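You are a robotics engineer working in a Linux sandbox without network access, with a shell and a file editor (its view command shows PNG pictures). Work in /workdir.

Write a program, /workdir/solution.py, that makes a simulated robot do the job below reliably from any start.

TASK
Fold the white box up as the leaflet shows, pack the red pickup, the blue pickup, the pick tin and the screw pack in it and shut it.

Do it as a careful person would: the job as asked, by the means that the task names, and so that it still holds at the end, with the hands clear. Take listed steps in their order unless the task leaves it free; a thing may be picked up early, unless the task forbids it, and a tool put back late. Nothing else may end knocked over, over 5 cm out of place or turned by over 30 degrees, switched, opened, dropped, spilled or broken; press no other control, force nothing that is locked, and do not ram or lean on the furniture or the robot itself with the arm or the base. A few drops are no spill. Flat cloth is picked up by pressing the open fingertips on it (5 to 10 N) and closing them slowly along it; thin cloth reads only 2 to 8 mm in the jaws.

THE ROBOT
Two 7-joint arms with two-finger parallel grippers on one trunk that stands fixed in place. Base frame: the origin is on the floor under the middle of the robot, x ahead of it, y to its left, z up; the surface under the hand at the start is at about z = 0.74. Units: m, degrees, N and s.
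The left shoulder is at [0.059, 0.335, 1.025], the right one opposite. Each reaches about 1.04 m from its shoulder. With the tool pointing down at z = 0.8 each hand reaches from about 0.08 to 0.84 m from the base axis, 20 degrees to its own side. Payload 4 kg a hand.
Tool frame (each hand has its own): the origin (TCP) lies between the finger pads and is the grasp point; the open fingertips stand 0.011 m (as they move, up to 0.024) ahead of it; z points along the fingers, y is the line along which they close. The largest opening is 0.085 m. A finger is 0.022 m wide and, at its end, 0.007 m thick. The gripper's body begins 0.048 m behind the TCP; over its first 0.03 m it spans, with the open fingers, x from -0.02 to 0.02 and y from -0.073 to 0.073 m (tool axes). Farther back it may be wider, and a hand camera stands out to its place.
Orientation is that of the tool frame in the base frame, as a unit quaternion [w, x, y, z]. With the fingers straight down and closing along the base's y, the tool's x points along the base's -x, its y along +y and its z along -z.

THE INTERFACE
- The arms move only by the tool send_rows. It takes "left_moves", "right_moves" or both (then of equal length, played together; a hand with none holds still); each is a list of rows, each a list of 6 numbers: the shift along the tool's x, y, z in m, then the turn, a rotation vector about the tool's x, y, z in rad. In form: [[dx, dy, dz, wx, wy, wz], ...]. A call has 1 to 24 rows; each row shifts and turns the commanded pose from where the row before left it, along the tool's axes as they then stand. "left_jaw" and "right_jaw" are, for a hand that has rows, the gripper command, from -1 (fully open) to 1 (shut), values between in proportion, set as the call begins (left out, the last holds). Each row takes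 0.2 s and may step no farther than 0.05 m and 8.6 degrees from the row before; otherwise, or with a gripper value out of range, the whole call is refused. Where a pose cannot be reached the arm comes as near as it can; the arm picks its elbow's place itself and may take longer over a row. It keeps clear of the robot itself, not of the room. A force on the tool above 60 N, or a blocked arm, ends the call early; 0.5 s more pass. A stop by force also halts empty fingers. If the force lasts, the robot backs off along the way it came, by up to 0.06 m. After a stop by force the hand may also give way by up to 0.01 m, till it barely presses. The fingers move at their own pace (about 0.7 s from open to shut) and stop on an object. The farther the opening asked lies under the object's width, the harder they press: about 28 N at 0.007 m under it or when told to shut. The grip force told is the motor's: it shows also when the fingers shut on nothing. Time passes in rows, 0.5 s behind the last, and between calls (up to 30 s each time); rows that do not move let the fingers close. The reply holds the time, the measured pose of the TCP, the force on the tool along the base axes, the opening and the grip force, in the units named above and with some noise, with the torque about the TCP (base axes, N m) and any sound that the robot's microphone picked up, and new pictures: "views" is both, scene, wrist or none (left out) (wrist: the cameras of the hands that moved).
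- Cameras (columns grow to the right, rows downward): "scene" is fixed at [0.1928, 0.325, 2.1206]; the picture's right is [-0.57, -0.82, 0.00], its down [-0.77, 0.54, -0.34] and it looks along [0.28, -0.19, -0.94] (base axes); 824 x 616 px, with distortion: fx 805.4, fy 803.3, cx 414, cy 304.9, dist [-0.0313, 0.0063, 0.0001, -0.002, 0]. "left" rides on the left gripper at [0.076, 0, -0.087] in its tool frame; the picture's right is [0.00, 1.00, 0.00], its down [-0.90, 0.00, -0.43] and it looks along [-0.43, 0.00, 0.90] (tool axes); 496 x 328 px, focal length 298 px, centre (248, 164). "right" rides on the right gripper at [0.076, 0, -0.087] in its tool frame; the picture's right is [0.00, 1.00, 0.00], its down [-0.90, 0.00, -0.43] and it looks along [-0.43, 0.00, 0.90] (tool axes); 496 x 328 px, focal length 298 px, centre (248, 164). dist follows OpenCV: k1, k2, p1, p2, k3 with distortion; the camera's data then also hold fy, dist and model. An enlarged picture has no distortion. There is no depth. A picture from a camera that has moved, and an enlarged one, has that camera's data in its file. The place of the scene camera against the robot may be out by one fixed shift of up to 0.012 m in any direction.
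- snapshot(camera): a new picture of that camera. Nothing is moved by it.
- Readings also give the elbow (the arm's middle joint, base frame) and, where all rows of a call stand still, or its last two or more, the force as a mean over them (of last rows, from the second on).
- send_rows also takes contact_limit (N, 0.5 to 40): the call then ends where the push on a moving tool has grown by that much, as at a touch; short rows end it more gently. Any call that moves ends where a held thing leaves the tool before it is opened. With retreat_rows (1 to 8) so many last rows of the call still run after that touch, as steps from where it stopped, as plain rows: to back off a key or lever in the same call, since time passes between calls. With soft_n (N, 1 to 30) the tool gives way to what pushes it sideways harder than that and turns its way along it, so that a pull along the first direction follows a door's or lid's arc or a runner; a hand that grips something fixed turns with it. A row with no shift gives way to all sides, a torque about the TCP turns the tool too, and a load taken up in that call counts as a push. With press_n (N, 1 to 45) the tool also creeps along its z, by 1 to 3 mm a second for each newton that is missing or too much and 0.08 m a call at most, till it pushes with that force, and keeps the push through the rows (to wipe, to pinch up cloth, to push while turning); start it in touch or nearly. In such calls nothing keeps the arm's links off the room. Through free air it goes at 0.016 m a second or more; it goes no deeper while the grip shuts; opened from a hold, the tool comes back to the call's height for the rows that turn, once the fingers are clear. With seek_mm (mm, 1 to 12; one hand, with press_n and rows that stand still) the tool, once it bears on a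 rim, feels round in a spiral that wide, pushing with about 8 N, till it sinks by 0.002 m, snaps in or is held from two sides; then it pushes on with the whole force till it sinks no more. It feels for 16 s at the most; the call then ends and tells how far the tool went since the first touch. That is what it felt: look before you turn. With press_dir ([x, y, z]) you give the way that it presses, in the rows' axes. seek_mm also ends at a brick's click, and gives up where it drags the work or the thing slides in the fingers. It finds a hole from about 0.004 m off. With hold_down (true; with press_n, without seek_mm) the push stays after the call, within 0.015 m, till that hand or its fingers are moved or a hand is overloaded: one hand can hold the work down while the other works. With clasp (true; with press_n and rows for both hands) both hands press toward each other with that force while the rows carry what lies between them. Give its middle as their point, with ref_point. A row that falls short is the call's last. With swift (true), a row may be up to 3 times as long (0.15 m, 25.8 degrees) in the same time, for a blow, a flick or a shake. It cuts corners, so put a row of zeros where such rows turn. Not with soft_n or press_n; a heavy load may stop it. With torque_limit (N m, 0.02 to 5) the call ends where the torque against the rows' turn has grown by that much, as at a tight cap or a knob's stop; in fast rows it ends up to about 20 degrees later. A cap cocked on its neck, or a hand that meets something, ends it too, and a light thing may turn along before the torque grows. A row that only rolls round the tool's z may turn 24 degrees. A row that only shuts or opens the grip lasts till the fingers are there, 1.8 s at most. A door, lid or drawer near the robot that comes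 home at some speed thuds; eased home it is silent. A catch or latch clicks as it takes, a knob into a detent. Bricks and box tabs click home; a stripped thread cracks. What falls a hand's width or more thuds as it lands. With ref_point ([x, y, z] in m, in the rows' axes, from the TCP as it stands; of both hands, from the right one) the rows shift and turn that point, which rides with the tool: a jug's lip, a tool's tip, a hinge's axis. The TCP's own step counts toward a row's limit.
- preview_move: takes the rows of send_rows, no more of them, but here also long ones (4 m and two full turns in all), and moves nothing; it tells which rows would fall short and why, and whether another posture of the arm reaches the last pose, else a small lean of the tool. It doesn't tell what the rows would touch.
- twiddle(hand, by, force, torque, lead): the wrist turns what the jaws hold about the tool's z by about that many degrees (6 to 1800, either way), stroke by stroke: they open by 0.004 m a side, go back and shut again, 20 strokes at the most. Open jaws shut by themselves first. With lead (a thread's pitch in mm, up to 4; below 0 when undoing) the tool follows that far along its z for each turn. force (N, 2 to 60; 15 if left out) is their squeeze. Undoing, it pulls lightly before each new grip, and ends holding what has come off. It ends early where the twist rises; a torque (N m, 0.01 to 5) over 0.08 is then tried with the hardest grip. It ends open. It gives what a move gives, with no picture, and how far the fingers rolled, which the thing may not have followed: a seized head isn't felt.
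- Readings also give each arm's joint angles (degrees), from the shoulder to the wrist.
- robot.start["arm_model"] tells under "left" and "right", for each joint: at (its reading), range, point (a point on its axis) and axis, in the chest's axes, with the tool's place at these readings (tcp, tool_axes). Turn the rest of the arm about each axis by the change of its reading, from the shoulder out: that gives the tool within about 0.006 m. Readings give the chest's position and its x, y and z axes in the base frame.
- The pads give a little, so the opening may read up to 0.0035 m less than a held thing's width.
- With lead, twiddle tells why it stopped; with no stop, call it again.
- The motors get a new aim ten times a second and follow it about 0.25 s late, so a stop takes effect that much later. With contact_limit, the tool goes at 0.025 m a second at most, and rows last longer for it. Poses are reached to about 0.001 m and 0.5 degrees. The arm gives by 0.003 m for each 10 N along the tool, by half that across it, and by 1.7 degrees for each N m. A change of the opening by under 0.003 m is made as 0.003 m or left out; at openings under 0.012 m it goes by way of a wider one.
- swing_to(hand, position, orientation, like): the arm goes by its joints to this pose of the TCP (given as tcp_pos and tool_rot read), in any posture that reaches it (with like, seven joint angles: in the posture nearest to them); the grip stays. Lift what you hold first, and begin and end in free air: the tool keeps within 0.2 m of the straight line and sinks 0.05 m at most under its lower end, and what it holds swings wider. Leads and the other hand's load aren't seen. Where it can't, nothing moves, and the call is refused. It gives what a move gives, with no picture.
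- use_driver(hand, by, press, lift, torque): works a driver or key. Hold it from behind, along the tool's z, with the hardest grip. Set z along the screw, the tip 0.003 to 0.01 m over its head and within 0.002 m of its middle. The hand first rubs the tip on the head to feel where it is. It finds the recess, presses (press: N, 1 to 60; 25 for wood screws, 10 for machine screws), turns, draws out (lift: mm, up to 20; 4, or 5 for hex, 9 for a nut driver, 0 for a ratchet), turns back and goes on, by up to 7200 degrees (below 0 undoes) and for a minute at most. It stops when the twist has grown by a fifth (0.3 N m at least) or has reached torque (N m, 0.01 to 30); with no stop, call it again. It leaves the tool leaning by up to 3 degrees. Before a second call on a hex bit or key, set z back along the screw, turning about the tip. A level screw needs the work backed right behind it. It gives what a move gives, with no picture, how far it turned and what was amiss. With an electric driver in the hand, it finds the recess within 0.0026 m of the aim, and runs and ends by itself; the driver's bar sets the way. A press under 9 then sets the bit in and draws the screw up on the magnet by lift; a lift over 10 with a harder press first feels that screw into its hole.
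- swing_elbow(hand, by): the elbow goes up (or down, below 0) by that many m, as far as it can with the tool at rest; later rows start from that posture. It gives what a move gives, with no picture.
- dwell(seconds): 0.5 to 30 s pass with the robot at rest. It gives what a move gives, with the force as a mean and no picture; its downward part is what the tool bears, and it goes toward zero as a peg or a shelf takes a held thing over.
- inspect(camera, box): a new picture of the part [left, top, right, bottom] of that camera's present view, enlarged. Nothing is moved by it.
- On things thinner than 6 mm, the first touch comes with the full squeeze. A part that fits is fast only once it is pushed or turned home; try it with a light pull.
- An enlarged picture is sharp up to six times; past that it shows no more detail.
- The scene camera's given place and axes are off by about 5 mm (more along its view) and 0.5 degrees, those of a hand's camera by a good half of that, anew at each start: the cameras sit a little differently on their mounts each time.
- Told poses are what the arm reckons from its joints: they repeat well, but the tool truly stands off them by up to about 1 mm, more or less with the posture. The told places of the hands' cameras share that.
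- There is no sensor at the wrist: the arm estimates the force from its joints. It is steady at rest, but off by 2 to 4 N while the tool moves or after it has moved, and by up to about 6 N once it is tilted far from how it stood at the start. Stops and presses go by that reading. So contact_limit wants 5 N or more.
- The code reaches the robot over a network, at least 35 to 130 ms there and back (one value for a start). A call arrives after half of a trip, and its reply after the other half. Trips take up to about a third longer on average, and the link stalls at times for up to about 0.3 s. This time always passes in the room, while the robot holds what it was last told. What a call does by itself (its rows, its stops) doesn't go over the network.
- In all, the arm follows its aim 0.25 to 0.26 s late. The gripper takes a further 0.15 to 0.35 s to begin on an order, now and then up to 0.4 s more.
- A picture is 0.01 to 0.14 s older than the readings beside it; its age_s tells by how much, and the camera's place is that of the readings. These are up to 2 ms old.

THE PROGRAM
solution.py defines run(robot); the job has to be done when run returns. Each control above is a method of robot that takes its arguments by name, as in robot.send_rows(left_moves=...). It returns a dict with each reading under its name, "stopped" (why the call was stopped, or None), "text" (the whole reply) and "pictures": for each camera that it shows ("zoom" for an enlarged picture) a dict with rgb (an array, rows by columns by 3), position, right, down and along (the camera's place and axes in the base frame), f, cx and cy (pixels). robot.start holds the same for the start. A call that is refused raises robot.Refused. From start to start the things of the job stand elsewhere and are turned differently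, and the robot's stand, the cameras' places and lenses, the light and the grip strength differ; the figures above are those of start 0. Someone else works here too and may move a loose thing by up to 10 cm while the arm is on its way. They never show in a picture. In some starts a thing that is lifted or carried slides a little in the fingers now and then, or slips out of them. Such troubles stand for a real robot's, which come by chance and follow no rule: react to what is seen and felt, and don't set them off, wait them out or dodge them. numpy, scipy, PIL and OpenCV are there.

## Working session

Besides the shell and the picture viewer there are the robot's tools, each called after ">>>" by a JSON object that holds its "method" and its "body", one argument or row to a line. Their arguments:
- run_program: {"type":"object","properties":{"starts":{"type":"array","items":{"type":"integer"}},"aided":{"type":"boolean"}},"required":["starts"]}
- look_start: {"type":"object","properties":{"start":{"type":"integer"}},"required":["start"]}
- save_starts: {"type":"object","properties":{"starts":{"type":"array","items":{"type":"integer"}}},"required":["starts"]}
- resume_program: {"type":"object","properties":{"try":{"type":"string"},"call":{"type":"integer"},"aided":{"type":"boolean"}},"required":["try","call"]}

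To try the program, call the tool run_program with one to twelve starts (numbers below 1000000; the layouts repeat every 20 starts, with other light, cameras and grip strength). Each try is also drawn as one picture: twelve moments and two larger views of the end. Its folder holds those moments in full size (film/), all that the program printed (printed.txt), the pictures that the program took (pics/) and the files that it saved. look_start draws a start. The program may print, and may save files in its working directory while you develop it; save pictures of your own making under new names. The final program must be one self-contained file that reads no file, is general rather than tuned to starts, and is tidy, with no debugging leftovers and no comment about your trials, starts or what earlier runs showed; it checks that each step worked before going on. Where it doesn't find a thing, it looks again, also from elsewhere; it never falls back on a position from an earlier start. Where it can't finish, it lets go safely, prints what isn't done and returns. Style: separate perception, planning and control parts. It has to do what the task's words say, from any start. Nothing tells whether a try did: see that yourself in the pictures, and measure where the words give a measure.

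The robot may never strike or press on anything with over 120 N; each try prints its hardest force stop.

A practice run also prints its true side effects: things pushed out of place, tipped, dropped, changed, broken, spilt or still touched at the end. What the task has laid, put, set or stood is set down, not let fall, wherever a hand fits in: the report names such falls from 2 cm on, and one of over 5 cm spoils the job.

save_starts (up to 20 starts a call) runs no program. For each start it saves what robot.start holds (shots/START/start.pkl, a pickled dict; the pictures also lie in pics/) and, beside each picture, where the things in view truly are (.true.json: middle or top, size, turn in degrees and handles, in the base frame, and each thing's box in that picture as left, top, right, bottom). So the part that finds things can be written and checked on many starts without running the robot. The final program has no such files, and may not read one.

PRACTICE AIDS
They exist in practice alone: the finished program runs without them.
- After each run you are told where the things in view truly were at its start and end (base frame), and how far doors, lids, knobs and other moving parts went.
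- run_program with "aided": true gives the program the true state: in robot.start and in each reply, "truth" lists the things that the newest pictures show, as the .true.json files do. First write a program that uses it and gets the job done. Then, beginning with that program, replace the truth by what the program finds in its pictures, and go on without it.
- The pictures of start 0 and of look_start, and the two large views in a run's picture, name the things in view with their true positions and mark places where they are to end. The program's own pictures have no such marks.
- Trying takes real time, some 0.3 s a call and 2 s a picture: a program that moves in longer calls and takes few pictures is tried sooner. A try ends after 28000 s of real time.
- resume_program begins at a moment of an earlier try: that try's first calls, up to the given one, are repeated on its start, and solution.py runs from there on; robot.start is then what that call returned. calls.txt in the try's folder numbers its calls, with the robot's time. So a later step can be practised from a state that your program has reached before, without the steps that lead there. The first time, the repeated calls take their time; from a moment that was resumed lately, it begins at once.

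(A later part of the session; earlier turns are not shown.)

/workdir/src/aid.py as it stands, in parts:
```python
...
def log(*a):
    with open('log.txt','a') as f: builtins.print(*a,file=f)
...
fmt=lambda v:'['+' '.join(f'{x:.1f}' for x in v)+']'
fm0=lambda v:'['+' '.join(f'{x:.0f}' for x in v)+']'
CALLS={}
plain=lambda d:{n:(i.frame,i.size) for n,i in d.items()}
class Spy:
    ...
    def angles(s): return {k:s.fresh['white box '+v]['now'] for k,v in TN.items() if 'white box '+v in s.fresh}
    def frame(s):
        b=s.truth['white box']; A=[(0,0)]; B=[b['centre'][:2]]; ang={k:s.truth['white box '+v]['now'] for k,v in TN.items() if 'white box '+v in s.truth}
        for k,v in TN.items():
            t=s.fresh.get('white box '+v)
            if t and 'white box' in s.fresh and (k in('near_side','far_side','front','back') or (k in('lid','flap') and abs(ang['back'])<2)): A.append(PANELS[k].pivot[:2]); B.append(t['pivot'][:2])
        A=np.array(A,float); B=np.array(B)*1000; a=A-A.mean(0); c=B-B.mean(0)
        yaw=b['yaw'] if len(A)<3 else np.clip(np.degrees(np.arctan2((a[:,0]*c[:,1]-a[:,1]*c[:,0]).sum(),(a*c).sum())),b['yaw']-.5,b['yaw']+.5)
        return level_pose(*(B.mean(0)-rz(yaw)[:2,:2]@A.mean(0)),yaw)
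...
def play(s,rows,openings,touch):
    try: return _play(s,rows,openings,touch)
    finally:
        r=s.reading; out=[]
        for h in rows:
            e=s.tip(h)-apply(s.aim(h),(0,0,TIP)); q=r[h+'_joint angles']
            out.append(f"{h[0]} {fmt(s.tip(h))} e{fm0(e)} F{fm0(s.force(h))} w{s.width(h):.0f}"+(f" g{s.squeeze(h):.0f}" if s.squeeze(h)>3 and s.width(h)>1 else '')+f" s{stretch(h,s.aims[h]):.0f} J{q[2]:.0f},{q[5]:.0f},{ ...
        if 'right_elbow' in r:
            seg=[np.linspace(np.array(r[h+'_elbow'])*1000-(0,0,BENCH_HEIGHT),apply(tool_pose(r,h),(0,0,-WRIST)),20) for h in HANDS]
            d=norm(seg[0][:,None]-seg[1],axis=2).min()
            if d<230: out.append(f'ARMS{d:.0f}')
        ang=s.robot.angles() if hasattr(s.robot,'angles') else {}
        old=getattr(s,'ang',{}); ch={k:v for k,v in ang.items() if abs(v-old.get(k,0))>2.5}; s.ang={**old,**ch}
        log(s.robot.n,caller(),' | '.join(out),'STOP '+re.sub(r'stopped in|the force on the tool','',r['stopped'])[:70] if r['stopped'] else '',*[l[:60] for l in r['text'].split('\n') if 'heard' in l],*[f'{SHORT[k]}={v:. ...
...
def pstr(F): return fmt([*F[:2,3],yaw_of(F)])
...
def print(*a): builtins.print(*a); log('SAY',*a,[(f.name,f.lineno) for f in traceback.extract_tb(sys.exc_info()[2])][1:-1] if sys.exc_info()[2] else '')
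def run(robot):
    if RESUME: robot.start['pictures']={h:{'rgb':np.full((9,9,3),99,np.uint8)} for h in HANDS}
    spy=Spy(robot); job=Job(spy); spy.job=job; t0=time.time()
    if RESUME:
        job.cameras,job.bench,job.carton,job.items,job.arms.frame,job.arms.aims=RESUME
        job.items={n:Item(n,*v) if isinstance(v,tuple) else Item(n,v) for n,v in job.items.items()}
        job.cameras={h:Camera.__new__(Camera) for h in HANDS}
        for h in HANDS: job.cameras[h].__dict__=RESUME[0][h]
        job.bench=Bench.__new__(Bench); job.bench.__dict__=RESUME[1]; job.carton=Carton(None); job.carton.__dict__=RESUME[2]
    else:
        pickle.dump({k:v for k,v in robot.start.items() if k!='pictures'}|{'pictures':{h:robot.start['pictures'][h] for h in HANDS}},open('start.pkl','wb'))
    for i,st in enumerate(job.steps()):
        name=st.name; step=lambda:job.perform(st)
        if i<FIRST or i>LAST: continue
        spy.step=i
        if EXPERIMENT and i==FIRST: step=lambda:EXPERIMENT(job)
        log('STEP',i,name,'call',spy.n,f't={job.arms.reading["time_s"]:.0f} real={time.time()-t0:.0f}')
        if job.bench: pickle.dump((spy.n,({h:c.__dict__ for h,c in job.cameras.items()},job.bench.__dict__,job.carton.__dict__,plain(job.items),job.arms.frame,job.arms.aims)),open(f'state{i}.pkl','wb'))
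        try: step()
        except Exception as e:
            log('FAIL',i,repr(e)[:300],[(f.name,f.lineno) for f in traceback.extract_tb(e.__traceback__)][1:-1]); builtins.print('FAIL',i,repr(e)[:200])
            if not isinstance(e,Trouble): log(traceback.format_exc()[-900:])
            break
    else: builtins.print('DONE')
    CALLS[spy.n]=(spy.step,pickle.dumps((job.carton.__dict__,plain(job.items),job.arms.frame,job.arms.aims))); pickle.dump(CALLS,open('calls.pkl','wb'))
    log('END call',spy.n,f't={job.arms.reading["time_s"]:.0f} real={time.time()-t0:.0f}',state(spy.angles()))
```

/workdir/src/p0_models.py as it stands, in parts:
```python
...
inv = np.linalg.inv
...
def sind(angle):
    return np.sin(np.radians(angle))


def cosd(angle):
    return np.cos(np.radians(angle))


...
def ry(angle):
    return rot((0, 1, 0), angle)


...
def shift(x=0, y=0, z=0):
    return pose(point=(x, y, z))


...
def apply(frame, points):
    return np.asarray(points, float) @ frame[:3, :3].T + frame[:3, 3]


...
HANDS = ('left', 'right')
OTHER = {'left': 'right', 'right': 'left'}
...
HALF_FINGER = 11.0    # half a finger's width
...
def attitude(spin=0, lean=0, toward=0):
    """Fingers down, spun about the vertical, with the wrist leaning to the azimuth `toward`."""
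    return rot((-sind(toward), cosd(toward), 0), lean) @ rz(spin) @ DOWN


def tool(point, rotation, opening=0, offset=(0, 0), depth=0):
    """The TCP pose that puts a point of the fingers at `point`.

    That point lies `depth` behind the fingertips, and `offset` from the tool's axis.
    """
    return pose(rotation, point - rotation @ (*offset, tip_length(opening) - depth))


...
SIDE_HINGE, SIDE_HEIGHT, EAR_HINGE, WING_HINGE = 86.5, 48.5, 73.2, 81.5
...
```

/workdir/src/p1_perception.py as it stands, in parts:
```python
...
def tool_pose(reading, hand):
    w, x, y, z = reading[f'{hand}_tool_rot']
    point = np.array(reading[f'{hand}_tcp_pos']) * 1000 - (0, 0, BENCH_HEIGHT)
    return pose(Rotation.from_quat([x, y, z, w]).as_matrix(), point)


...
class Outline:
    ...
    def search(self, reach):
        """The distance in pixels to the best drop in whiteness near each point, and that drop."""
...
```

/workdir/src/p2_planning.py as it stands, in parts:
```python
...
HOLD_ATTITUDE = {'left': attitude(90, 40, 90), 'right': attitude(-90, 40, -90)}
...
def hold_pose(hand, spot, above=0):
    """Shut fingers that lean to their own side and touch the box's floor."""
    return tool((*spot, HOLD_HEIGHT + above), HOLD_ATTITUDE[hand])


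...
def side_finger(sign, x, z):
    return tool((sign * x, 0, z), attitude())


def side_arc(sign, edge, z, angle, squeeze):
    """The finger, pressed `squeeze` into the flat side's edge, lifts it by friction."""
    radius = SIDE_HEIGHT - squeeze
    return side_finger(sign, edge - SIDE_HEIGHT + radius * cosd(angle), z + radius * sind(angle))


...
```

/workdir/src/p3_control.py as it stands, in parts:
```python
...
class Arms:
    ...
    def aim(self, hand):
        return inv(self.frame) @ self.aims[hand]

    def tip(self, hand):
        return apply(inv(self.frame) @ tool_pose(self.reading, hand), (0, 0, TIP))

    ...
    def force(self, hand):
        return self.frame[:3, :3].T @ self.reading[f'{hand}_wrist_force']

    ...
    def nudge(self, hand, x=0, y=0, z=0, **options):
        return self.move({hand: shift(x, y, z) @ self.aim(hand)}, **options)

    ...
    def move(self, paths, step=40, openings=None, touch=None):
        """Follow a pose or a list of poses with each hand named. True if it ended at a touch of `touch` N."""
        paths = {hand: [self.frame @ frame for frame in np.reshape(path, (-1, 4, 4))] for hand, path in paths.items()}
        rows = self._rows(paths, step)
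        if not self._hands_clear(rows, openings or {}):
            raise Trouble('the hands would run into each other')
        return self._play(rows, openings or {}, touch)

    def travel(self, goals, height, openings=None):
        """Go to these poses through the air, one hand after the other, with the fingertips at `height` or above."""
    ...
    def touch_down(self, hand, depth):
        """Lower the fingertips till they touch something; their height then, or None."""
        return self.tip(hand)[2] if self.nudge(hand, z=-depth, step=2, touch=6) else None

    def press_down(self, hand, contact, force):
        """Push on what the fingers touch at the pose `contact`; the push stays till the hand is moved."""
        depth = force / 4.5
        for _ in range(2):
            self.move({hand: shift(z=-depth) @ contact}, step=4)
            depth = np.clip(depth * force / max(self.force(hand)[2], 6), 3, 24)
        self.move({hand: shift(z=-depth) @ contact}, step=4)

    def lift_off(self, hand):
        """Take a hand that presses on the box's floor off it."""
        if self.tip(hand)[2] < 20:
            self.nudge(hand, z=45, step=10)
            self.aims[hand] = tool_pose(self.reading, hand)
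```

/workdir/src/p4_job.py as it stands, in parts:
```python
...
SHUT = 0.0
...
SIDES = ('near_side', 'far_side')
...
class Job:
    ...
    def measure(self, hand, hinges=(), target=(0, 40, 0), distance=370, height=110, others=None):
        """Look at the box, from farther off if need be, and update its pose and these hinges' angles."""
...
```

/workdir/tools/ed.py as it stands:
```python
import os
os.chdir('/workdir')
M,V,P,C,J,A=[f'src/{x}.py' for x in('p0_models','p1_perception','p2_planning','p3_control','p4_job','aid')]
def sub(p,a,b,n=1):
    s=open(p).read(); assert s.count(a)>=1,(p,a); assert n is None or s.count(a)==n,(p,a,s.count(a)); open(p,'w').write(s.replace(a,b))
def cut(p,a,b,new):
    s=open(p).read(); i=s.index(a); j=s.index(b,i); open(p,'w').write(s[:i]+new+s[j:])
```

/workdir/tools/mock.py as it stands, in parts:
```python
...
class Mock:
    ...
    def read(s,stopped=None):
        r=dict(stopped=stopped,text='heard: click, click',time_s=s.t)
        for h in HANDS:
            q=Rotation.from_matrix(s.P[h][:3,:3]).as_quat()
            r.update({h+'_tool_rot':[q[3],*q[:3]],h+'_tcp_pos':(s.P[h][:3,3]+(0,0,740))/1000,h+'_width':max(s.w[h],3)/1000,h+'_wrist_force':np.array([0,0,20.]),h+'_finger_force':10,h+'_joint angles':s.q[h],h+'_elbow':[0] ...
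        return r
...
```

```bash
cd /workdir && python3 - <<'E'
exec(open('tools/ed.py').read())
sub(A,"abs(ang['back'])<2","abs(ang.get('back',90))<2")
sub(A,"""    CALLS[spy.n]=(spy.step,pickle.dumps((job.carton.__dict__,plain(job.items),job.arms.frame,job.arms.aims))); pickle.dump(CALLS,open('calls.pkl','wb'))""","""    if job.carton: CALLS[spy.n]=(spy.step,pickle.dumps((job.carton.__dict__,plain(job.items),job.arms.frame,job.arms.aims)))
    pickle.dump(CALLS,open('calls.pkl','wb'))""")
sub(A,"J{q[2]:.0f},{q[5]:.0f},{q[6]:.0f}","J{q[2]:.0f},{q[4]:.0f},{q[5]:.0f},{q[6]:.0f}")
E
cat > dev/x2.py <<'E'
def note(self,tag,w):
    a=self.arms; r=a.reading; P=inv(a.frame)@tool_pose(r,w); t=a.robot.fresh
    tilt=np.degrees(np.arctan2(P[0,2],-P[2,2]))
    b=t.get('white box',{}); s=t.get('white box left side',{})
    log('   N',tag,'tip',fmt(a.tip(w)),f'tilt{tilt:.1f}','F',fmt(a.force(w)),'side',s.get('now'),'piv',fmt(apply(inv(a.frame),np.array(s.get('pivot',[0,0,0]))*1000-(0,0,740))),'Fh',fm0(a.force(OTHER[w])))
def trial(self,squeeze,fine,pre=0,z0=0):
    arms=self.arms; sign=-1; worker='right'; holder='left'
    spot=(38,22); edge=SIDE_HINGE+SIDE_HEIGHT+HALF_FINGER-1
    arms.travel({worker:side_finger(sign,edge+7,8),holder:hold_pose(holder,spot,8)},110 if arms.tip(holder)[2]>50 else 20,dict.fromkeys(HANDS,SHUT))
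    z=arms.touch_down(worker,14); note(self,'touch',worker); z+=z0
    arms.press_down(holder,hold_pose(holder,spot),36); held=arms.aim(holder)
    if fine:
        for q in (0,3,6,9,13,squeeze):
            arms.move({worker:side_arc(sign,edge,z,0,q),holder:shift(x=sign*q*8/squeeze)@held},step=3); note(self,f'q{q}',worker)
        edge=sign*arms.tip(worker)[0]
        for an in (2,4,6,8,11,14,17):
            arms.move({worker:side_arc(sign,edge,z,an,squeeze)},step=3); note(self,f'a{an}',worker)
    arms.move({worker:[side_arc(sign,edge,z,10,-6),side_finger(sign,edge+7,z+8)],holder:held},step=10)
    arms.lift_off(holder)
    self.measure('left',SIDES,others={'right':tool((-35,-150,110),HOLD_ATTITUDE['right'])})
def experiment(self):
    self.measure('left',SIDES)
    trial(self,17,True)
    trial(self,24,True)
E
./mk from=081.44:2 exp=dev/x2.py last=2
```

```text
resume 081_start44 call 72
```

>>> {"method": "resume_program", "body": {
  "try": "081_start44",
  "call": 72,
  "aided": true
}}

```text
start 44: the program ran to its end; ended at 277 s after 64 calls; force stops 0; side effects: none; picture: runs/082_start44/film.png
truly, at the start (base frame, m): white box middle [0.397, 0.057, 0.741], turned -8.0 degrees; red pickup middle [0.342, -0.267, 0.75], turned -172.0 degrees; white box inside top [0.398, 0.059, 0.743], turned -8.0 degrees; blue pickup middle [0.539, -0.16, 0.75], turned 22.0 degrees; pick tin middle [0.442, -0.179, 0.749], turned 175.0 degrees; screw pack middle [0.543, -0.259, 0.749], turned -70.0 degrees; box leaflet middle [0.711, 0.131, 0.873], turned -90.0 degrees; white box right back ear middle [0.521, 0.14, 0.741], turned to 0.0 degrees (shut 90.0, open 0.0); white box right lid wing middle [0.526, 0.239, 0.741], turned to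 0.0 degrees (shut 90.0, open 0.0); white box right side middle [0.507, 0.041, 0.741], turned to 0.0 degrees (shut 90.0, open 0.0); white box back wall middle [0.412, 0.157, 0.741], turned to -0.0 degrees (shut 90.0, open 0.0); jack socket middle [0.595, -0.39, 0.755], turned -96.0 degrees; control pot middle [0.529, -0.39, 0.756], turned -85.0 degrees; white box lid middle [0.426, 0.251, 0.741], turned to 0.0 degrees (shut 90.0, open 0.0); bare control plate middle [0.57, -0.55, 0.758], turned -90.0 degrees; control pot middle [0.459, -0.388, 0.756], turned -102.0 degrees
truly, at the end (base frame, m): white box middle [0.422, 0.067, 0.742], turned 2.0 degrees; red pickup middle [0.342, -0.267, 0.75], turned -172.0 degrees; white box inside top [0.422, 0.069, 0.743], turned 2.0 degrees; blue pickup middle [0.539, -0.16, 0.75], turned 22.0 degrees; pick tin middle [0.442, -0.179, 0.749], turned 175.0 degrees; screw pack middle [0.543, -0.259, 0.749], turned -70.0 degrees; white box inner wall middle [0.426, -0.088, 0.742], turned to -0.0 degrees (shut 90.0, open 0.0); white box wall top middle [0.425, -0.061, 0.742], turned to 0.2 degrees (shut 90.0, open 0.0); white box front wall middle [0.424, -0.034, 0.742], turned to 0.1 degrees (shut 90.0, open 0.0); white box left front ear middle [0.314, -0.038, 0.742], turned to 0.1 degrees (shut 90.0, open 0.0); white box right front ear middle [0.535, -0.032, 0.742], turned to 0.0 degrees (shut 90.0, open 0.0); white box left side middle [0.311, 0.064, 0.742], turned to 0.6 degrees (shut 90.0, open 0.0); cream dome knob middle [0.41, -0.325, 0.749], turned 90.0 degrees; white box right side middle [0.532, 0.07, 0.742], turned to 0.0 degrees (shut 90.0, open 0.0); white box back wall middle [0.419, 0.168, 0.742], turned to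 -0.0 degrees (shut 90.0, open 0.0); white box left back ear middle [0.308, 0.164, 0.742], turned to 0.1 degrees (shut 90.0, open 0.0)
truly, parts that move: white box right back ear turns from 90 (shut) to 0 (open) degrees: 0 at the start, 0 to 0.1 on the way, 0.1 at the end; white box right lid wing turns from 90 (shut) to 0 (open) degrees: 0 at the start, 0 to 0 on the way, 0 at the end; white box right side turns from 90 (shut) to 0 (open) degrees: 0 at the start, 0 to 0 on the way, 0 at the end; white box back wall turns from 90 (shut) to 0 (open) degrees: -0 at the start, -0 to -0 on the way, -0 at the end; white box lid turns from 90 (shut) to 0 (open) degrees: 0 at the start, 0 to 0 on the way, -0 at the end; white box left lid wing turns from 90 (shut) to 0 (open) degrees: 0 at the start, 0 to 0 on the way, 0 at the end; white box inner wall turns from 90 (shut) to 0 (open) degrees: 0 at the start, 0 to 0 on the way, -0 at the end; white box lid flap turns from 90 (shut) to 0 (open) degrees: 0 at the start, 0 to 0 on the way, 0 at the end
DONE
```

```bash
cd /workdir && grep -E "   N|FIT" runs/082_start44/log.txt | cut -c1-200
```

```text
  FIT 076_experiment moved [0.1 0.1 0.0] ns=-2 fs=-1 err [0.8 -0.2 -0.5] true 
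   N touch tip [-151.5 -0.9 -0.1] tilt-0.1 F [1.5 -3.7 0.4] side 0.0 piv [-87.6 -0.9 2.0] Fh [0 2 1]
   N q0 tip [-147.3 -0.9 -0.1] tilt-0.2 F [-2.3 -2.1 0.4] side 0.0 piv [-87.6 -0.9 1.0] Fh [-5 7 36]
   N q3 tip [-147.2 -1.0 -0.1] tilt-0.5 F [-6.0 -2.3 1.2] side -0.0 piv [-87.6 -0.9 1.0] Fh [-4 7 35]
   N q6 tip [-147.1 -1.1 0.0] tilt-0.8 F [-10.3 -3.3 2.0] side -0.0 piv [-86.6 -0.8 1.0] Fh [-1 5 34]
   N q9 tip [-146.8 -1.0 0.2] tilt-1.1 F [-14.3 -4.2 3.0] side -0.0 piv [-86.6 -0.8 1.0] Fh [1 5 33]
   N q13 tip [-146.0 -1.6 0.0] tilt-1.4 F [-18.5 -4.3 3.4] side -0.0 piv [-85.6 -0.8 1.0] Fh [5 4 32]
   N q17 tip [-143.2 -2.1 0.0] tilt-1.5 F [-20.5 -3.5 2.2] side -0.0 piv [-83.6 -1.8 1.0] Fh [10 4 31]
   N a2 tip [-143.0 -2.1 0.1] tilt-1.7 F [-22.6 -3.8 1.2] side -0.0 piv [-82.6 -1.8 1.0] Fh [10 4 31]
   N a4 tip [-142.6 -2.2 0.1] tilt-1.7 F [-20.9 -3.1 -1.1] side 0.0 piv [-82.6 -1.8 1.0] Fh [11 3 31]
   N a6 tip [-142.4 -2.5 0.8] tilt-1.7 F [-21.1 -2.7 -2.6] side 0.7 piv [-82.6 -1.8 1.0] Fh [11 3 31]
   N a8 tip [-142.2 -2.6 1.3] tilt-1.7 F [-20.9 -4.3 -2.8] side 1.3 piv [-82.6 -1.8 1.0] Fh [11 3 31]
   N a11 tip [-141.9 -2.6 2.8] tilt-1.7 F [-21.0 -4.6 -3.4] side 3.3 piv [-81.6 -1.7 1.0] Fh [11 3 31]
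   N a14 tip [-141.5 -2.8 4.3] tilt-1.7 F [-21.2 -5.2 -3.0] side 5.0 piv [-81.6 -1.7 1.0] Fh [12 3 30]
   N a17 tip [-141.0 -3.1 6.2] tilt-1.7 F [-20.0 -5.6 -2.6] side 7.3 piv [-81.6 -1.7 1.0] Fh [12 3 31]
  FIT 106_trial moved [4.3 -0.7 0.8] ns=-2 fs=-2 err [1.1 -0.8 -0.4] true 
   N touch tip [-151.2 -0.8 -0.2] tilt0.2 F [-0.2 -0.5 2.2] side 0.4 piv [-87.9 0.3 2.0] Fh [1 1 1]
   N q0 tip [-147.3 -0.5 -0.4] tilt0.0 F [-3.6 -1.2 -0.4] side 0.2 piv [-87.9 0.3 1.0] Fh [-4 6 37]
   N q3 tip [-147.2 -0.6 -0.5] tilt-0.2 F [-6.4 -0.0 -0.2] side 0.0 piv [-86.9 0.3 1.0] Fh [-3 6 37]
   N q6 tip [-147.0 -1.1 -0.1] tilt-0.5 F [-10.6 -0.5 1.2] side 0.0 piv [-86.9 0.3 1.0] Fh [-1 6 36]
   N q9 tip [-146.5 -1.3 -0.2] tilt-0.8 F [-14.8 -1.9 2.8] side 0.0 piv [-86.9 -0.7 1.0] Fh [1 5 36]
   N q13 tip [-144.8 -1.8 -0.1] tilt-1.0 F [-17.6 -3.1 3.7] side -0.0 piv [-84.9 -0.7 1.0] Fh [4 4 34]
   N q24 tip [-140.0 -2.2 0.2] tilt-1.7 F [-28.2 -2.9 5.2] side -0.0 piv [-79.9 -0.7 1.0] Fh [13 4 31]
   N a2 tip [-135.8 -2.4 0.2] tilt-1.8 F [-26.6 -2.0 2.3] side -0.0 piv [-75.9 -0.7 1.0] Fh [13 5 30]
   N a4 tip [-135.4 -2.6 0.2] tilt-1.9 F [-27.4 -2.4 2.6] side -0.0 piv [-74.9 -1.7 1.0] Fh [14 4 30]
   N a6 tip [-135.3 -3.0 0.1] tilt-1.8 F [-26.1 -1.6 0.5] side -0.0 piv [-74.9 -1.7 1.0] Fh [14 4 30]
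   N a8 tip [-135.0 -3.1 0.2] tilt-1.9 F [-25.9 -2.6 -0.9] side 0.1 piv [-74.9 -1.7 1.0] Fh [14 4 30]
   N a11 tip [-134.5 -3.2 1.1] tilt-1.9 F [-26.3 -3.5 -1.1] side 1.0 piv [-74.9 -1.7 1.0] Fh [14 4 30]
   N a14 tip [-134.3 -3.3 2.7] tilt-1.9 F [-26.0 -2.7 -1.9] side 3.0 piv [-73.9 -1.6 1.0] Fh [15 4 30]
   N a17 tip [-133.9 -3.6 3.7] tilt-1.9 F [-25.7 -3.3 -1.9] side 4.2 piv [-73.9 -1.6 1.0] Fh [15 4 30]
  FIT 136_trial moved [9.7 0.2 1.6] ns=-1 fs=-2 err [0.8 -0.7 -0.3] true 
```

```bash
cd /workdir && cat > tools/sides2.py <<'E'
import sys,glob,re
for r in sys.argv[1:]:
  for d in sorted(glob.glob(f'/workdir/runs/{r}_start*'),key=lambda s:int(s.split('start')[-1])):
    L=[l for l in open(d+'/log.txt').read().split('\n') if re.match(r'\d+ fold_side',l)]
    for i,l in enumerate(L):
        if 'STOP' in l:
            try: j=next(k for k in range(i+1,len(L)) if L[k].count('F[')==2)
            except StopIteration: continue
            g=lambda s:re.search(r'([lr] \[.*?\] e\[.*?\] F\[.*?\])',s)[1]
            t=re.findall(r'[nf]s=(-?\d+)',L[j+1])
            print(d.split('/')[-1][:3],d.split('start')[-1],'OK ' if t and int(t[0])>12 else 'BAD',g(L[i-1]).split('F')[1],'touch',g(l).split('e[')[0],g(l).split('F')[1],'| sq',g(L[j]),'| arc',g(L[j+1]))
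E
python3 tools/sides2.py 068 069 081 | grep ' r \[' | sort -k3,3 -s | cut -c1-190;  python3 tools/sides2.py 069 | grep ' l \[' | cut -c1-190
```

```text
068 20 BAD [-0 -1 -0] touch r [-151.7 0.2 -0.2]  [-0 -1 1] | sq r [-145.4 -0.0 0.4] e[-17 -0 1] F[-18 -7 5] | arc r [-121.8 -0.3 20.2] e[-1 -0 0] F[1 -1 -1]
068 23 BAD [-1 -1 1] touch r [-151.6 -0.8 0.0]  [-1 -1 2] | sq r [-145.7 -0.4 0.4] e[-18 -0 0] F[-22 -5 4] | arc r [-121.1 -1.1 20.3] e[0 -1 0] F[-0 0 -1]
068 27 BAD [-1 -1 0] touch r [-151.7 0.1 0.0]  [1 -3 1] | sq r [-142.8 0.5 0.1] e[-15 0 0] F[-17 -5 3] | arc r [-118.1 -0.3 20.0] e[0 -0 -0] F[-0 -2 -1]
068 29 BAD [-0 -2 -1] touch r [-151.7 -0.1 0.0]  [1 -1 0] | sq r [-144.2 0.0 0.7] e[-16 0 1] F[-18 -7 4] | arc r [-120.2 -0.0 20.1] e[-0 -0 -0] F[-0 -1 0]
068 31 BAD [0 0 1] touch r [-151.2 0.3 0.9]  [-1 1 4] | sq r [-142.5 0.5 1.1] e[-14 1 0] F[-19 -2 4] | arc r [-118.0 0.0 21.7] e[0 0 1] F[0 2 1]
069 32 BAD [-0 0 -1] touch r [-151.7 -0.5 -0.2]  [-2 0 1] | sq r [-142.3 -0.4 0.0] e[-14 -0 0] F[-20 -2 2] | arc r [-118.1 -0.5 19.9] e[-0 -1 -0] F[-0 -0 -1]
069 32 BAD [0 -1 -1] touch r [-152.0 0.0 -0.4]  [-0 2 2] | sq r [-141.7 -0.5 -0.2] e[-17 -0 0] F[-23 -5 4] | arc r [-115.3 -0.3 18.6] e[-0 -0 1] F[0 -0 -0]
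069 35 BAD [0 -3 0] touch r [-152.0 -0.3 0.2]  [-0 -2 1] | sq r [-144.4 -0.3 0.2] e[-16 -0 0] F[-16 -6 6] | arc r [-120.8 -0.2 20.5] e[-1 -0 0] F[1 -1 0]
069 40 BAD [1 -0 -0] touch r [-152.2 -1.2 0.0]  [-0 -2 -0] | sq r [-144.8 -0.1 0.1] e[-17 -0 0] F[-18 -4 4] | arc r [-121.3 -0.8 20.0] e[-1 -1 -0] F[0 1 -0]
081 44 BAD [1 -1 -0] touch r [-151.8 -0.7 -0.2]  [-1 -1 -1] | sq r [-127.7 -0.9 8.8] e[0 -1 0] F[-1 -2 -3] | arc r [-103.8 -0.3 29.1] e[-0 -0 0] F[1 -3 -2]
081 44 BAD [0 -2 -3] touch r [-151.5 -0.8 -0.3]  [-0 -1 -0] | sq r [-125.2 -0.9 8.3] e[-0 -1 -0] F[1 -0 -2] | arc r [-98.6 -0.4 27.4] e[-0 -0 0] F[-0 -2 -1]
081 44 BAD [-0 -2 -1] touch r [-152.4 -1.0 0.0]  [1 -1 -1] | sq r [-122.5 -0.2 8.8] e[-0 -0 -0] F[1 -2 -2] | arc r [-94.1 -0.1 25.4] e[-1 -0 0] F[1 -2 -3]
081 44 BAD [-0 -3 -1] touch r [-152.6 -0.6 -0.2]  [-1 -2 -2] | sq r [-128.9 -1.0 8.4] e[-1 -1 -0] F[0 -3 -2] | arc r [-104.8 -0.9 29.6] e[-0 -1 1] F[1 -1 -1]
081 44 BAD [2 -2 -3] touch r [-152.8 -0.3 0.0]  [1 -4 -1] | sq r [-141.5 -2.5 5.4] e[-17 -2 -4] F[-22 -5 -1] | arc r [-115.5 -0.5 27.0] e[-1 -0 -0] F[1 -2 -0]
081 44 BAD [2 -3 -1] touch r [-152.7 -0.7 -0.1]  [-0 -2 -1] | sq r [-138.7 -1.2 6.0] e[-17 -1 -3] F[-21 -3 1] | arc r [-110.6 -0.2 25.3] e[-1 -0 0] F[-1 -3 -4]
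081 44 BAD [0 -2 -1] touch r [-152.1 -0.5 0.0]  [-1 -2 -1] | sq r [-134.9 0.0 7.7] e[-7 0 -1] F[2 1 -5] | arc r [-110.8 -0.6 29.3] e[-0 -1 0] F[-0 -3 -1]
081 44 BAD [-0 -1 -1] touch r [-152.7 -0.7 -0.1]  [-0 -1 0] | sq r [-125.8 -0.5 8.5] e[-1 -1 -0] F[-0 -3 -0] | arc r [-99.7 -0.1 27.6] e[-1 -0 0] F[0 -4 -3]
081 44 BAD [-0 -2 1] touch r [-151.2 -0.3 0.0]  [-0 -1 1] | sq r [-139.0 -1.8 6.0] e[-17 -2 -3] F[-24 -5 -2] | arc r [-109.6 -0.7 25.2] e[0 -1 -0] F[2 -3 -1]
081 47 BAD [0 -0 1] touch r [-152.7 -0.3 0.2]  [1 -2 2] | sq r [-143.5 0.6 5.5] e[-16 1 -4] F[-15 -4 -0] | arc r [-120.2 0.1 29.6] e[-1 0 0] F[2 -1 -2]
081 48 BAD [-1 -2 -0] touch r [-151.9 0.6 0.0]  [-1 0 1] | sq r [-143.4 1.4 6.1] e[-15 1 -3] F[-20 -4 -1] | arc r [-119.0 0.2 29.5] e[0 0 0] F[-2 1 -0]
081 49 BAD [1 -0 1] touch r [-153.6 -0.6 -0.1]  [0 -2 1] | sq r [-144.1 -0.6 6.6] e[-16 -1 -2] F[-14 -3 0] | arc r [-120.4 -0.9 29.2] e[-1 -1 0] F[1 -0 0]
081 51 BAD [1 -1 1] touch r [-152.2 0.3 0.1]  [1 -1 0] | sq r [-141.9 0.0 5.6] e[-14 0 -3] F[-13 -4 -1] | arc r [-117.7 0.2 29.5] e[-0 0 0] F[0 -1 -0]
081 51 BAD [0 0 1] touch r [-151.8 -0.4 0.1]  [1 -1 2] | sq r [-139.1 2.0 6.3] e[-14 2 -3] F[-14 -2 0] | arc r [-112.6 0.4 27.7] e[-0 0 0] F[2 -0 -0]
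068 20 OK  [1 0 -1] touch r [-152.1 0.1 -0.1]  [1 -1 0] | sq r [-143.0 1.4 0.1] e[-18 1 0] F[-19 -5 4] | arc r [-136.4 2.1 17.1] e[-20 2 -1] F[-21 -5 2]
068 21 OK  [2 -0 0] touch r [-152.5 -1.0 -0.4]  [2 -1 1] | sq r [-144.8 -0.7 0.1] e[-17 -1 1] F[-19 -6 3] | arc r [-139.7 -0.4 19.6] e[-19 -0 -0] F[-20 -6 4]
068 22 OK  [2 1 2] touch r [-152.0 -0.2 -0.7]  [0 -1 3] | sq r [-144.3 0.2 -0.2] e[-16 0 1] F[-16 -3 9] | arc r [-137.8 0.0 18.3] e[-18 0 -1] F[-20 -4 5]
068 24 OK  [3 0 -0] touch r [-151.2 -0.6 -0.3]  [-0 -2 1] | sq r [-144.5 -1.3 0.2] e[-17 -1 1] F[-21 -3 6] | arc r [-137.1 -2.5 20.0] e[-17 -2 0] F[-21 -4 7]
068 25 OK  [-4 1 -2] touch r [-151.6 -0.3 0.0]  [-1 -1 1] | sq r [-144.2 1.2 0.3] e[-16 1 0] F[-21 -4 3] | arc r [-137.3 1.3 19.7] e[-17 1 -0] F[-23 -4 0]
068 26 OK  [-2 0 -1] touch r [-151.9 -0.6 -0.5]  [-1 -1 0] | sq r [-143.5 -1.0 0.1] e[-16 -1 1] F[-17 -3 4] | arc r [-138.7 -0.6 20.5] e[-20 -1 1] F[-22 -3 4]
068 27 OK  [1 -1 0] touch r [-151.7 -0.3 0.0]  [-0 -3 -0] | sq r [-140.8 1.1 0.0] e[-16 1 0] F[-20 -5 3] | arc r [-132.8 1.4 17.4] e[-19 1 -1] F[-23 -6 3]
068 28 OK  [-1 -0 -0] touch r [-153.5 0.1 0.0]  [-1 -1 0] | sq r [-143.4 0.3 0.7] e[-15 0 1] F[-18 -4 4] | arc r [-136.0 1.6 19.5] e[-17 2 -1] F[-19 -4 3]
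068 29 OK  [-1 -2 1] touch r [-152.0 0.4 0.0]  [1 -3 2] | sq r [-142.8 0.6 0.2] e[-18 1 0] F[-19 -5 4] | arc r [-136.0 0.8 17.4] e[-20 1 -1] F[-21 -6 2]
068 30 OK  [1 -1 4] touch r [-152.4 -0.7 -0.4]  [-0 -0 4] | sq r [-144.2 -1.3 0.1] e[-16 -1 1] F[-19 -6 6] | arc r [-139.5 -0.7 18.9] e[-20 -1 -1] F[-23 -5 4]
068 31 OK  [1 1 0] touch r [-151.8 0.4 1.0]  [1 3 2] | sq r [-141.6 0.9 1.2] e[-17 1 0] F[-24 -3 7] | arc r [-133.9 1.1 18.0] e[-19 1 -1] F[-23 -4 6]
069 32 OK  [1 1 -0] touch r [-152.5 -0.6 -0.4]  [-0 0 1] | sq r [-138.5 -0.1 -0.2] e[-17 -0 0] F[-21 -1 5] | arc r [-128.9 -1.0 12.6] e[-19 -1 -3] F[-22 -5 -0]
069 32 OK  [1 -2 -1] touch r [-152.3 0.2 -0.1]  [-0 -0 -0] | sq r [-143.9 -0.2 -0.2] e[-16 -0 -0] F[-21 -4 4] | arc r [-135.6 -0.3 19.3] e[-16 -0 -1] F[-21 -3 2]
069 33 OK  [0 -0 -2] touch r [-152.4 -0.3 0.5]  [1 -1 1] | sq r [-145.6 -0.5 0.9] e[-18 -1 0] F[-20 -7 4] | arc r [-140.5 0.1 19.5] e[-19 0 -1] F[-20 -5 0]
069 34 OK  [-1 2 3] touch r [-153.5 -0.5 0.4]  [-0 2 4] | sq r [-143.5 -0.3 1.1] e[-16 -0 1] F[-17 -3 10] | arc r [-136.9 -0.1 19.7] e[-18 -0 -1] F[-18 -3 4]
069 35 OK  [0 -2 0] touch r [-152.1 -0.8 0.0]  [1 -3 2] | sq r [-140.8 0.7 0.4] e[-16 1 0] F[-18 -5 6] | arc r [-134.3 0.8 16.9] e[-20 1 -1] F[-23 -7 3]
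069 36 OK  [-1 1 -0] touch r [-151.6 -1.1 -0.8]  [-0 -0 1] | sq r [-142.5 -1.0 -0.4] e[-15 -1 0] F[-20 -2 5] | arc r [-135.5 -1.8 18.8] e[-17 -2 -1] F[-23 -4 4]
069 37 OK  [-0 -2 1] touch r [-151.5 -0.6 -0.1]  [-1 -2 1] | sq r [-143.1 -0.2 0.2] e[-15 -0 0] F[-20 -5 6] | arc r [-136.1 -0.6 17.6] e[-17 -1 -2] F[-22 -6 4]
069 38 OK  [0 1 -0] touch r [-151.5 -0.7 0.0]  [-1 1 -0] | sq r [-145.4 -0.8 0.2] e[-17 -1 0] F[-23 -1 4] | arc r [-139.3 -1.8 20.2] e[-18 -2 -0] F[-25 -2 5]
069 39 OK  [1 1 1] touch r [-153.1 -0.4 0.2]  [1 1 3] | sq r [-144.5 -0.1 0.5] e[-17 -0 0] F[-19 -3 4] | arc r [-139.4 -0.2 19.4] e[-19 -0 -1] F[-22 -3 4]
069 40 OK  [1 0 -0] touch r [-152.2 -0.6 0.0]  [1 -0 0] | sq r [-143.3 0.4 0.1] e[-18 0 0] F[-20 -6 4] | arc r [-135.6 1.5 17.7] e[-19 1 -1] F[-20 -6 4]
069 41 OK  [-2 -0 2] touch r [-151.8 -0.8 -0.1]  [-1 0 3] | sq r [-143.7 -0.2 0.2] e[-16 -0 0] F[-19 -4 4] | arc r [-138.4 0.1 20.0] e[-19 0 -0] F[-20 -6 3]
069 42 OK  [-1 -1 1] touch r [-151.9 0.0 -1.2]  [-1 -1 1] | sq r [-143.9 0.3 -0.8] e[-16 0 0] F[-20 -6 5] | arc r [-136.8 0.3 17.8] e[-17 0 -1] F[-20 -4 1]
069 43 OK  [-1 -0 -0] touch r [-151.4 -1.3 -0.1]  [-2 0 1] | sq r [-144.3 -0.6 0.0] e[-16 -1 0] F[-21 -5 4] | arc r [-137.5 -0.5 19.0] e[-18 -1 -1] F[-22 -6 4]
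081 45 OK  [-1 1 -2] touch r [-152.1 -1.3 0.0]  [-1 1 -0] | sq r [-143.9 -0.6 5.4] e[-16 -1 -4] F[-19 -6 -2] | arc r [-131.3 -0.2 33.5] e[-12 -0 4] F[-17 -5 6]
081 47 OK  [1 -1 -2] touch r [-152.4 -0.6 0.2]  [2 -1 2] | sq r [-141.8 -0.3 5.6] e[-17 -0 -4] F[-19 -6 -2] | arc r [-127.9 0.4 32.8] e[-13 0 5] F[-17 -9 13]
081 48 OK  [-1 -2 0] touch r [-151.8 0.4 0.1]  [-1 -0 2] | sq r [-141.1 1.5 6.1] e[-16 2 -3] F[-20 -3 -0] | arc r [-119.0 1.7 29.0] e[-5 2 2] F[-8 0 3]
081 49 OK  [1 -0 -0] touch r [-151.4 -0.8 0.0]  [1 -1 2] | sq r [-144.1 -0.6 5.9] e[-19 -1 -3] F[-18 -3 0] | arc r [-131.5 -0.2 31.5] e[-14 -0 4] F[-15 -7 11]
081 50 OK  [-1 -1 -0] touch r [-151.8 -0.9 0.2]  [0 -0 1] | sq r [-143.4 -0.9 6.1] e[-15 -1 -3] F[-17 -4 0] | arc r [-132.1 -0.8 32.0] e[-13 -1 3] F[-16 -6 9]
069 32 OK  [1 1 1] touch l [151.8 0.1 -0.2]  [-0 1 3] | sq l [144.6 3.0 7.2] e[17 3 7] F[22 -1 1] | arc l [134.3 3.6 31.1] e[14 4 11] F[17 3 8]
069 33 OK  [1 2 -1] touch l [152.3 -0.0 -0.4]  [1 2 2] | sq l [144.6 2.0 6.9] e[17 2 7] F[23 1 2] | arc l [133.8 2.3 31.5] e[14 2 12] F[17 4 11]
069 34 OK  [1 -1 -1] touch l [152.1 0.2 -0.4]  [0 -1 3] | sq l [145.6 2.6 8.9] e[18 3 9] F[24 2 1] | arc l [135.0 2.6 32.3] e[14 3 13] F[16 2 9]
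069 35 OK  [1 -4 -1] touch l [152.1 0.2 -0.7]  [1 1 0] | sq l [143.9 1.4 7.6] e[16 1 8] F[22 1 -0] | arc l [133.1 2.0 31.4] e[14 2 12] F[17 3 8]
069 36 OK  [-3 2 -2] touch l [151.6 -0.3 -0.4]  [-3 1 1] | sq l [144.1 2.6 6.4] e[16 3 7] F[17 -0 -1] | arc l [134.1 3.1 29.8] e[14 3 10] F[15 3 8]
069 37 OK  [-2 -0 -1] touch l [151.3 0.2 -0.2]  [-1 -2 1] | sq l [143.2 2.9 7.4] e[15 3 8] F[22 -3 0] | arc l [132.6 2.8 31.6] e[14 3 12] F[16 -1 7]
069 38 OK  [-1 -1 -1] touch l [152.0 0.2 -0.5]  [-3 -1 0] | sq l [144.7 1.1 4.4] e[17 1 5] F[20 2 -0] | arc l [135.8 1.3 28.4] e[15 1 9] F[16 4 10]
069 39 OK  [-0 2 3] touch l [151.9 0.1 0.1]  [1 -0 1] | sq l [144.8 1.6 6.4] e[17 2 6] F[23 1 -1] | arc l [135.1 1.9 30.4] e[15 2 10] F[17 3 7]
069 40 OK  [2 0 -0] touch l [152.1 0.5 0.1]  [-1 2 1] | sq l [144.3 2.5 8.6] e[16 2 9] F[23 2 0] | arc l [133.1 2.5 32.4] e[13 3 12] F[17 4 9]
069 41 OK  [-2 1 -1] touch l [151.8 0.2 0.0]  [2 -1 3] | sq l [145.7 1.5 7.2] e[18 2 7] F[25 2 -1] | arc l [135.6 1.8 30.8] e[14 2 11] F[17 3 10]
069 42 OK  [-4 1 -2] touch l [152.1 0.3 0.2]  [-1 2 1] | sq l [145.2 2.2 8.2] e[17 2 8] F[23 0 1] | arc l [134.5 2.3 31.7] e[14 2 11] F[18 3 9]
069 43 OK  [1 -0 1] touch l [152.1 0.2 0.3]  [-1 1 1] | sq l [143.6 2.3 8.5] e[16 2 8] F[21 0 -0] | arc l [132.9 2.6 32.1] e[14 3 12] F[16 3 8]
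```

```bash
cd /workdir && cat > dev/x2.py <<'E'
def trial(self,tag,squeeze,dz=0,step=3,spin=0,dy=0,lean=0,hold=36,spot=(38,22),swap=False):
    arms=self.arms; sign=-1; worker,holder=('left','right') if swap else ('right','left')
    arms.frame=arms.robot.frame()
    def fin(x,z,y=0):
        return tool((sign*x,y,z),ry(lean)@attitude(spin))
    def arc(edge,z,angle,q):
        r=SIDE_HEIGHT-q; return fin(edge-SIDE_HEIGHT+r*cosd(angle),z+r*sind(angle),dy*max(q,0)/17)
    edge=SIDE_HINGE+SIDE_HEIGHT+HALF_FINGER-1
    arms.travel({worker:fin(edge+7,6),holder:hold_pose(holder,spot,5)},110 if arms.tip(holder)[2]>50 or spin!=getattr(self,'spin',0) else 12,dict.fromkeys(HANDS,SHUT)); self.spin=spin
    z=arms.touch_down(worker,14); z=0 if z is None else z
    arms.press_down(holder,hold_pose(holder,spot),hold); held=arms.aim(holder)
    arms.move({worker:[arc(edge,z+dz,0,q) for q in (0,min(8,squeeze),squeeze)],holder:[shift(x=sign*b*squeeze/17)@held for b in (0,4,8)]},step=3)
    F=arms.force(worker); t0=arms.tip(worker); edge=sign*t0[0]
    top=np.degrees(np.arcsin(12/(SIDE_HEIGHT-squeeze)))
    arms.move({worker:[arc(edge,z,a,squeeze) for a in np.linspace(0,top,5)[1:]]},step=step)
    s=arms.robot.angles()['near_side']; t=arms.tip(worker)
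    log('   T',tag,squeeze,f'z{z:.1f} z1 {t0[2]:.1f} F',fm0(F),'->',fm0(arms.force(worker)),f'tipz {t[2]:.1f} edgez {48.5*sind(s):.1f} slip {t[2]-z-48.5*sind(s):.1f}')
    arms.move({worker:[arc(edge,z,10,-6),fin(edge+9,z+8)]},step=10)
    back=inv(arms.robot.frame())@self.site
    arms.move({holder:shift(*back[:2,3]*1.3)@held},step=5)
    arms.nudge(holder,z=22,step=10)
    return s>5
def experiment(self):
    self.measure('left',SIDES); self.site=self.arms.frame
    for tag,kw in (('base',{}),('deep',dict(dz=-3)),('slow',dict(step=1)),('dy+',dict(dy=3)),('over3',dict(lean=3)),('ramp2',dict(lean=-2)),('hold24',dict(hold=24)),('spin180',dict(spin=-180))):
        for q in (8,11,14,17,20):
            if trial(self,tag,q,**kw) and q>=11: break
E
./mk truth from=081.44:2 exp=dev/x2.py last=2
```

```text
resume 081_start44 call 72
```

>>> {"method": "resume_program", "body": {
  "try": "081_start44",
  "call": 72,
  "aided": true
}}

```text
start 44: the program ran to its end; ended at 446 s after 199 calls; force stops 0; side effects: none; picture: runs/083_start44/film.png
truly, at the start (base frame, m): white box middle [0.397, 0.057, 0.741], turned -8.0 degrees; red pickup middle [0.342, -0.267, 0.75], turned -172.0 degrees; white box inside top [0.398, 0.059, 0.743], turned -8.0 degrees; blue pickup middle [0.539, -0.16, 0.75], turned 22.0 degrees; pick tin middle [0.442, -0.179, 0.749], turned 175.0 degrees; screw pack middle [0.543, -0.259, 0.749], turned -70.0 degrees; box leaflet middle [0.711, 0.131, 0.873], turned -90.0 degrees; white box right back ear middle [0.521, 0.14, 0.741], turned to 0.0 degrees (shut 90.0, open 0.0); white box right lid wing middle [0.526, 0.239, 0.741], turned to 0.0 degrees (shut 90.0, open 0.0); white box right side middle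 [0.507, 0.041, 0.741], turned to 0.0 degrees (shut 90.0, open 0.0); white box back wall middle [0.412, 0.157, 0.741], turned to -0.0 degrees (shut 90.0, open 0.0); jack socket middle [0.595, -0.39, 0.755], turned -96.0 degrees; control pot middle [0.529, -0.39, 0.756], turned -85.0 degrees; white box lid middle [0.426, 0.251, 0.741], turned to 0.0 degrees (shut 90.0, open 0.0); bare control plate middle [0.57, -0.55, 0.758], turned -90.0 degrees; control pot middle [0.459, -0.388, 0.756], turned -102.0 degrees
truly, at the end (base frame, m): white box middle [0.407, 0.067, 0.742], turned 4.0 degrees; red pickup middle [0.342, -0.267, 0.75], turned -172.0 degrees; white box inside top [0.407, 0.069, 0.743], turned 4.0 degrees; blue pickup middle [0.539, -0.16, 0.75], turned 22.0 degrees; pick tin middle [0.442, -0.179, 0.749], turned 175.0 degrees; screw pack middle [0.543, -0.259, 0.749], turned -70.0 degrees; white box left side middle [0.297, 0.06, 0.742], turned to 0.0 degrees (shut 90.0, open 0.0); white box back wall middle [0.4, 0.168, 0.742], turned to -0.0 degrees (shut 90.0, open 0.0); white box right side middle [0.518, 0.075, 0.742], turned to 0.0 degrees (shut 90.0, open 0.0); white box right back ear middle [0.511, 0.175, 0.742], turned to 0.1 degrees (shut 90.0, open 0.0); white box left back ear middle [0.29, 0.16, 0.742], turned to 0.0 degrees (shut 90.0, open 0.0); white box left front ear middle [0.304, -0.043, 0.742], turned to 0.0 degrees (shut 90.0, open 0.0); white box front wall middle [0.415, -0.033, 0.742], turned to 0.0 degrees (shut 90.0, open 0.0); white box right front ear middle [0.525, -0.027, 0.742], turned to 0.0 degrees (shut 90.0, open 0.0); white box lid middle [0.394, 0.263, 0.742], turned to -0.0 degrees (shut 90.0, open 0.0); white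 box wall top middle [0.417, -0.06, 0.742], turned to 0.1 degrees (shut 90.0, open 0.0)
truly, parts that move: white box right back ear turns from 90 (shut) to 0 (open) degrees: 0 at the start, 0 to 0.1 on the way, 0.1 at the end; white box right lid wing turns from 90 (shut) to 0 (open) degrees: 0 at the start, 0 to 0 on the way, 0 at the end; white box right side turns from 90 (shut) to 0 (open) degrees: 0 at the start, 0 to 0 on the way, 0 at the end; white box back wall turns from 90 (shut) to 0 (open) degrees: -0 at the start, -0 to -0 on the way, -0 at the end; white box lid turns from 90 (shut) to 0 (open) degrees: 0 at the start, 0 to 0 on the way, -0 at the end; white box wall top turns from 90 (shut) to 0 (open) degrees: 0.2 at the start, 0.1 to 0.2 on the way, 0.1 at the end; white box front wall turns from 90 (shut) to 0 (open) degrees: -0 at the start, -0 to -0 on the way, 0 at the end; white box inner wall turns from 90 (shut) to 0 (open) degrees: -0 at the start, -0 to -0 on the way, -0 at the end
DONE
```

```bash
cd /workdir && grep -E "   T|FAIL|SAY" $(ls -d runs/083*)/log.txt | cut -c1-200
```

```text
   T base 8 z-0.1 z1 0.0 F [-12 -1 0] -> [-12 -2 -3] tipz 9.8 edgez 9.8 slip 0.1
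   T base 11 z-0.3 z1 0.2 F [-15 -3 2] -> [-13 -1 -2] tipz 9.5 edgez 9.7 slip 0.1
   T deep 8 z-0.3 z1 -0.1 F [-13 -3 6] -> [-0 -1 0] tipz 12.1 edgez -0.0 slip 12.4
   T deep 11 z-0.3 z1 -0.2 F [-16 -3 9] -> [-14 -2 -4] tipz 9.6 edgez 10.0 slip -0.1
   T slow 8 z-0.1 z1 0.1 F [-11 0 0] -> [-11 -1 -2] tipz 9.7 edgez 9.9 slip -0.1
   T slow 11 z-0.2 z1 0.0 F [-15 -3 0] -> [-13 -4 -4] tipz 9.4 edgez 9.3 slip 0.3
   T dy+ 8 z-0.2 z1 0.2 F [-12 -2 2] -> [-11 -2 -4] tipz 9.4 edgez 9.4 slip 0.2
   T dy+ 11 z-0.1 z1 0.0 F [-16 -3 2] -> [-14 -3 -2] tipz 8.7 edgez 9.0 slip -0.2
   T over3 8 z0.2 z1 0.7 F [-12 -1 2] -> [-10 -1 -5] tipz 9.5 edgez 8.8 slip 0.5
   T over3 11 z0.1 z1 0.6 F [-16 -2 1] -> [-15 -4 -4] tipz 9.8 edgez 9.3 slip 0.3
   T ramp2 8 z-0.1 z1 0.2 F [-14 -2 2] -> [-11 -2 -2] tipz 9.3 edgez 9.3 slip 0.1
   T ramp2 11 z0.1 z1 0.2 F [-16 -3 2] -> [-13 -3 -2] tipz 9.6 edgez 9.4 slip 0.1
   T hold24 8 z-0.4 z1 0.0 F [-10 -3 1] -> [3 -2 -1] tipz 11.4 edgez 0.1 slip 11.7
   T hold24 11 z-0.2 z1 0.1 F [-15 -4 2] -> [-14 -3 -2] tipz 9.0 edgez 9.1 slip 0.1
   T spin180 8 z-0.4 z1 -0.3 F [-12 -1 1] -> [-11 -2 -2] tipz 9.1 edgez 9.3 slip 0.2
   T spin180 11 z-0.3 z1 -0.2 F [-16 -3 2] -> [-13 -2 -2] tipz 9.3 edgez 9.7 slip -0.1
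```

```bash
cd /workdir && python3 - <<'E'
s=open('dev/x2.py').read()
s=s.replace("swap=False):","swap=False,rise=0,brace=8):")
s=s.replace("""    arms.move({worker:[arc(edge,z+dz,0,q) for q in (0,min(8,squeeze),squeeze)],holder:[shift(x=sign*b*squeeze/17)@held for b in (0,4,8)]},step=3)
""","""    x0=arms.robot.frame()
    arms.move({worker:[arc(edge,z+dz+u,0,q) for q,u in ((0,0),(8,0),(squeeze,rise))],holder:[shift(x=sign*b*brace)@held for b in (0,.5,1)]},step=3)
    x1=arms.robot.frame(); z+=rise
""")
s=s.replace("np.arcsin(12/","np.arcsin((13-rise)/").replace("slip {t[2]-z-48.5*sind(s):.1f}')","slip {t[2]-z+rise-48.5*sind(s):.1f}','slid',pstr(inv(x0)@x1),pstr(inv(x0)@arms.robot.frame()))\n    z-=rise")
s=s[:s.index("    for tag,kw in")]+"""    for k in range(4):
        for tag,q,kw in (('base',17,{}),('base',12,dict(brace=5)),('base',23,{}),('rise',17,dict(rise=9)),('rise',12,dict(rise=9,brace=5))):
            trial(self,tag,q,**kw)
"""
open('dev/x2.py','w').write(s)
E
./mk truth from=081.44:2 exp=dev/x2.py last=2
```

```text
resume 081_start44 call 72
```

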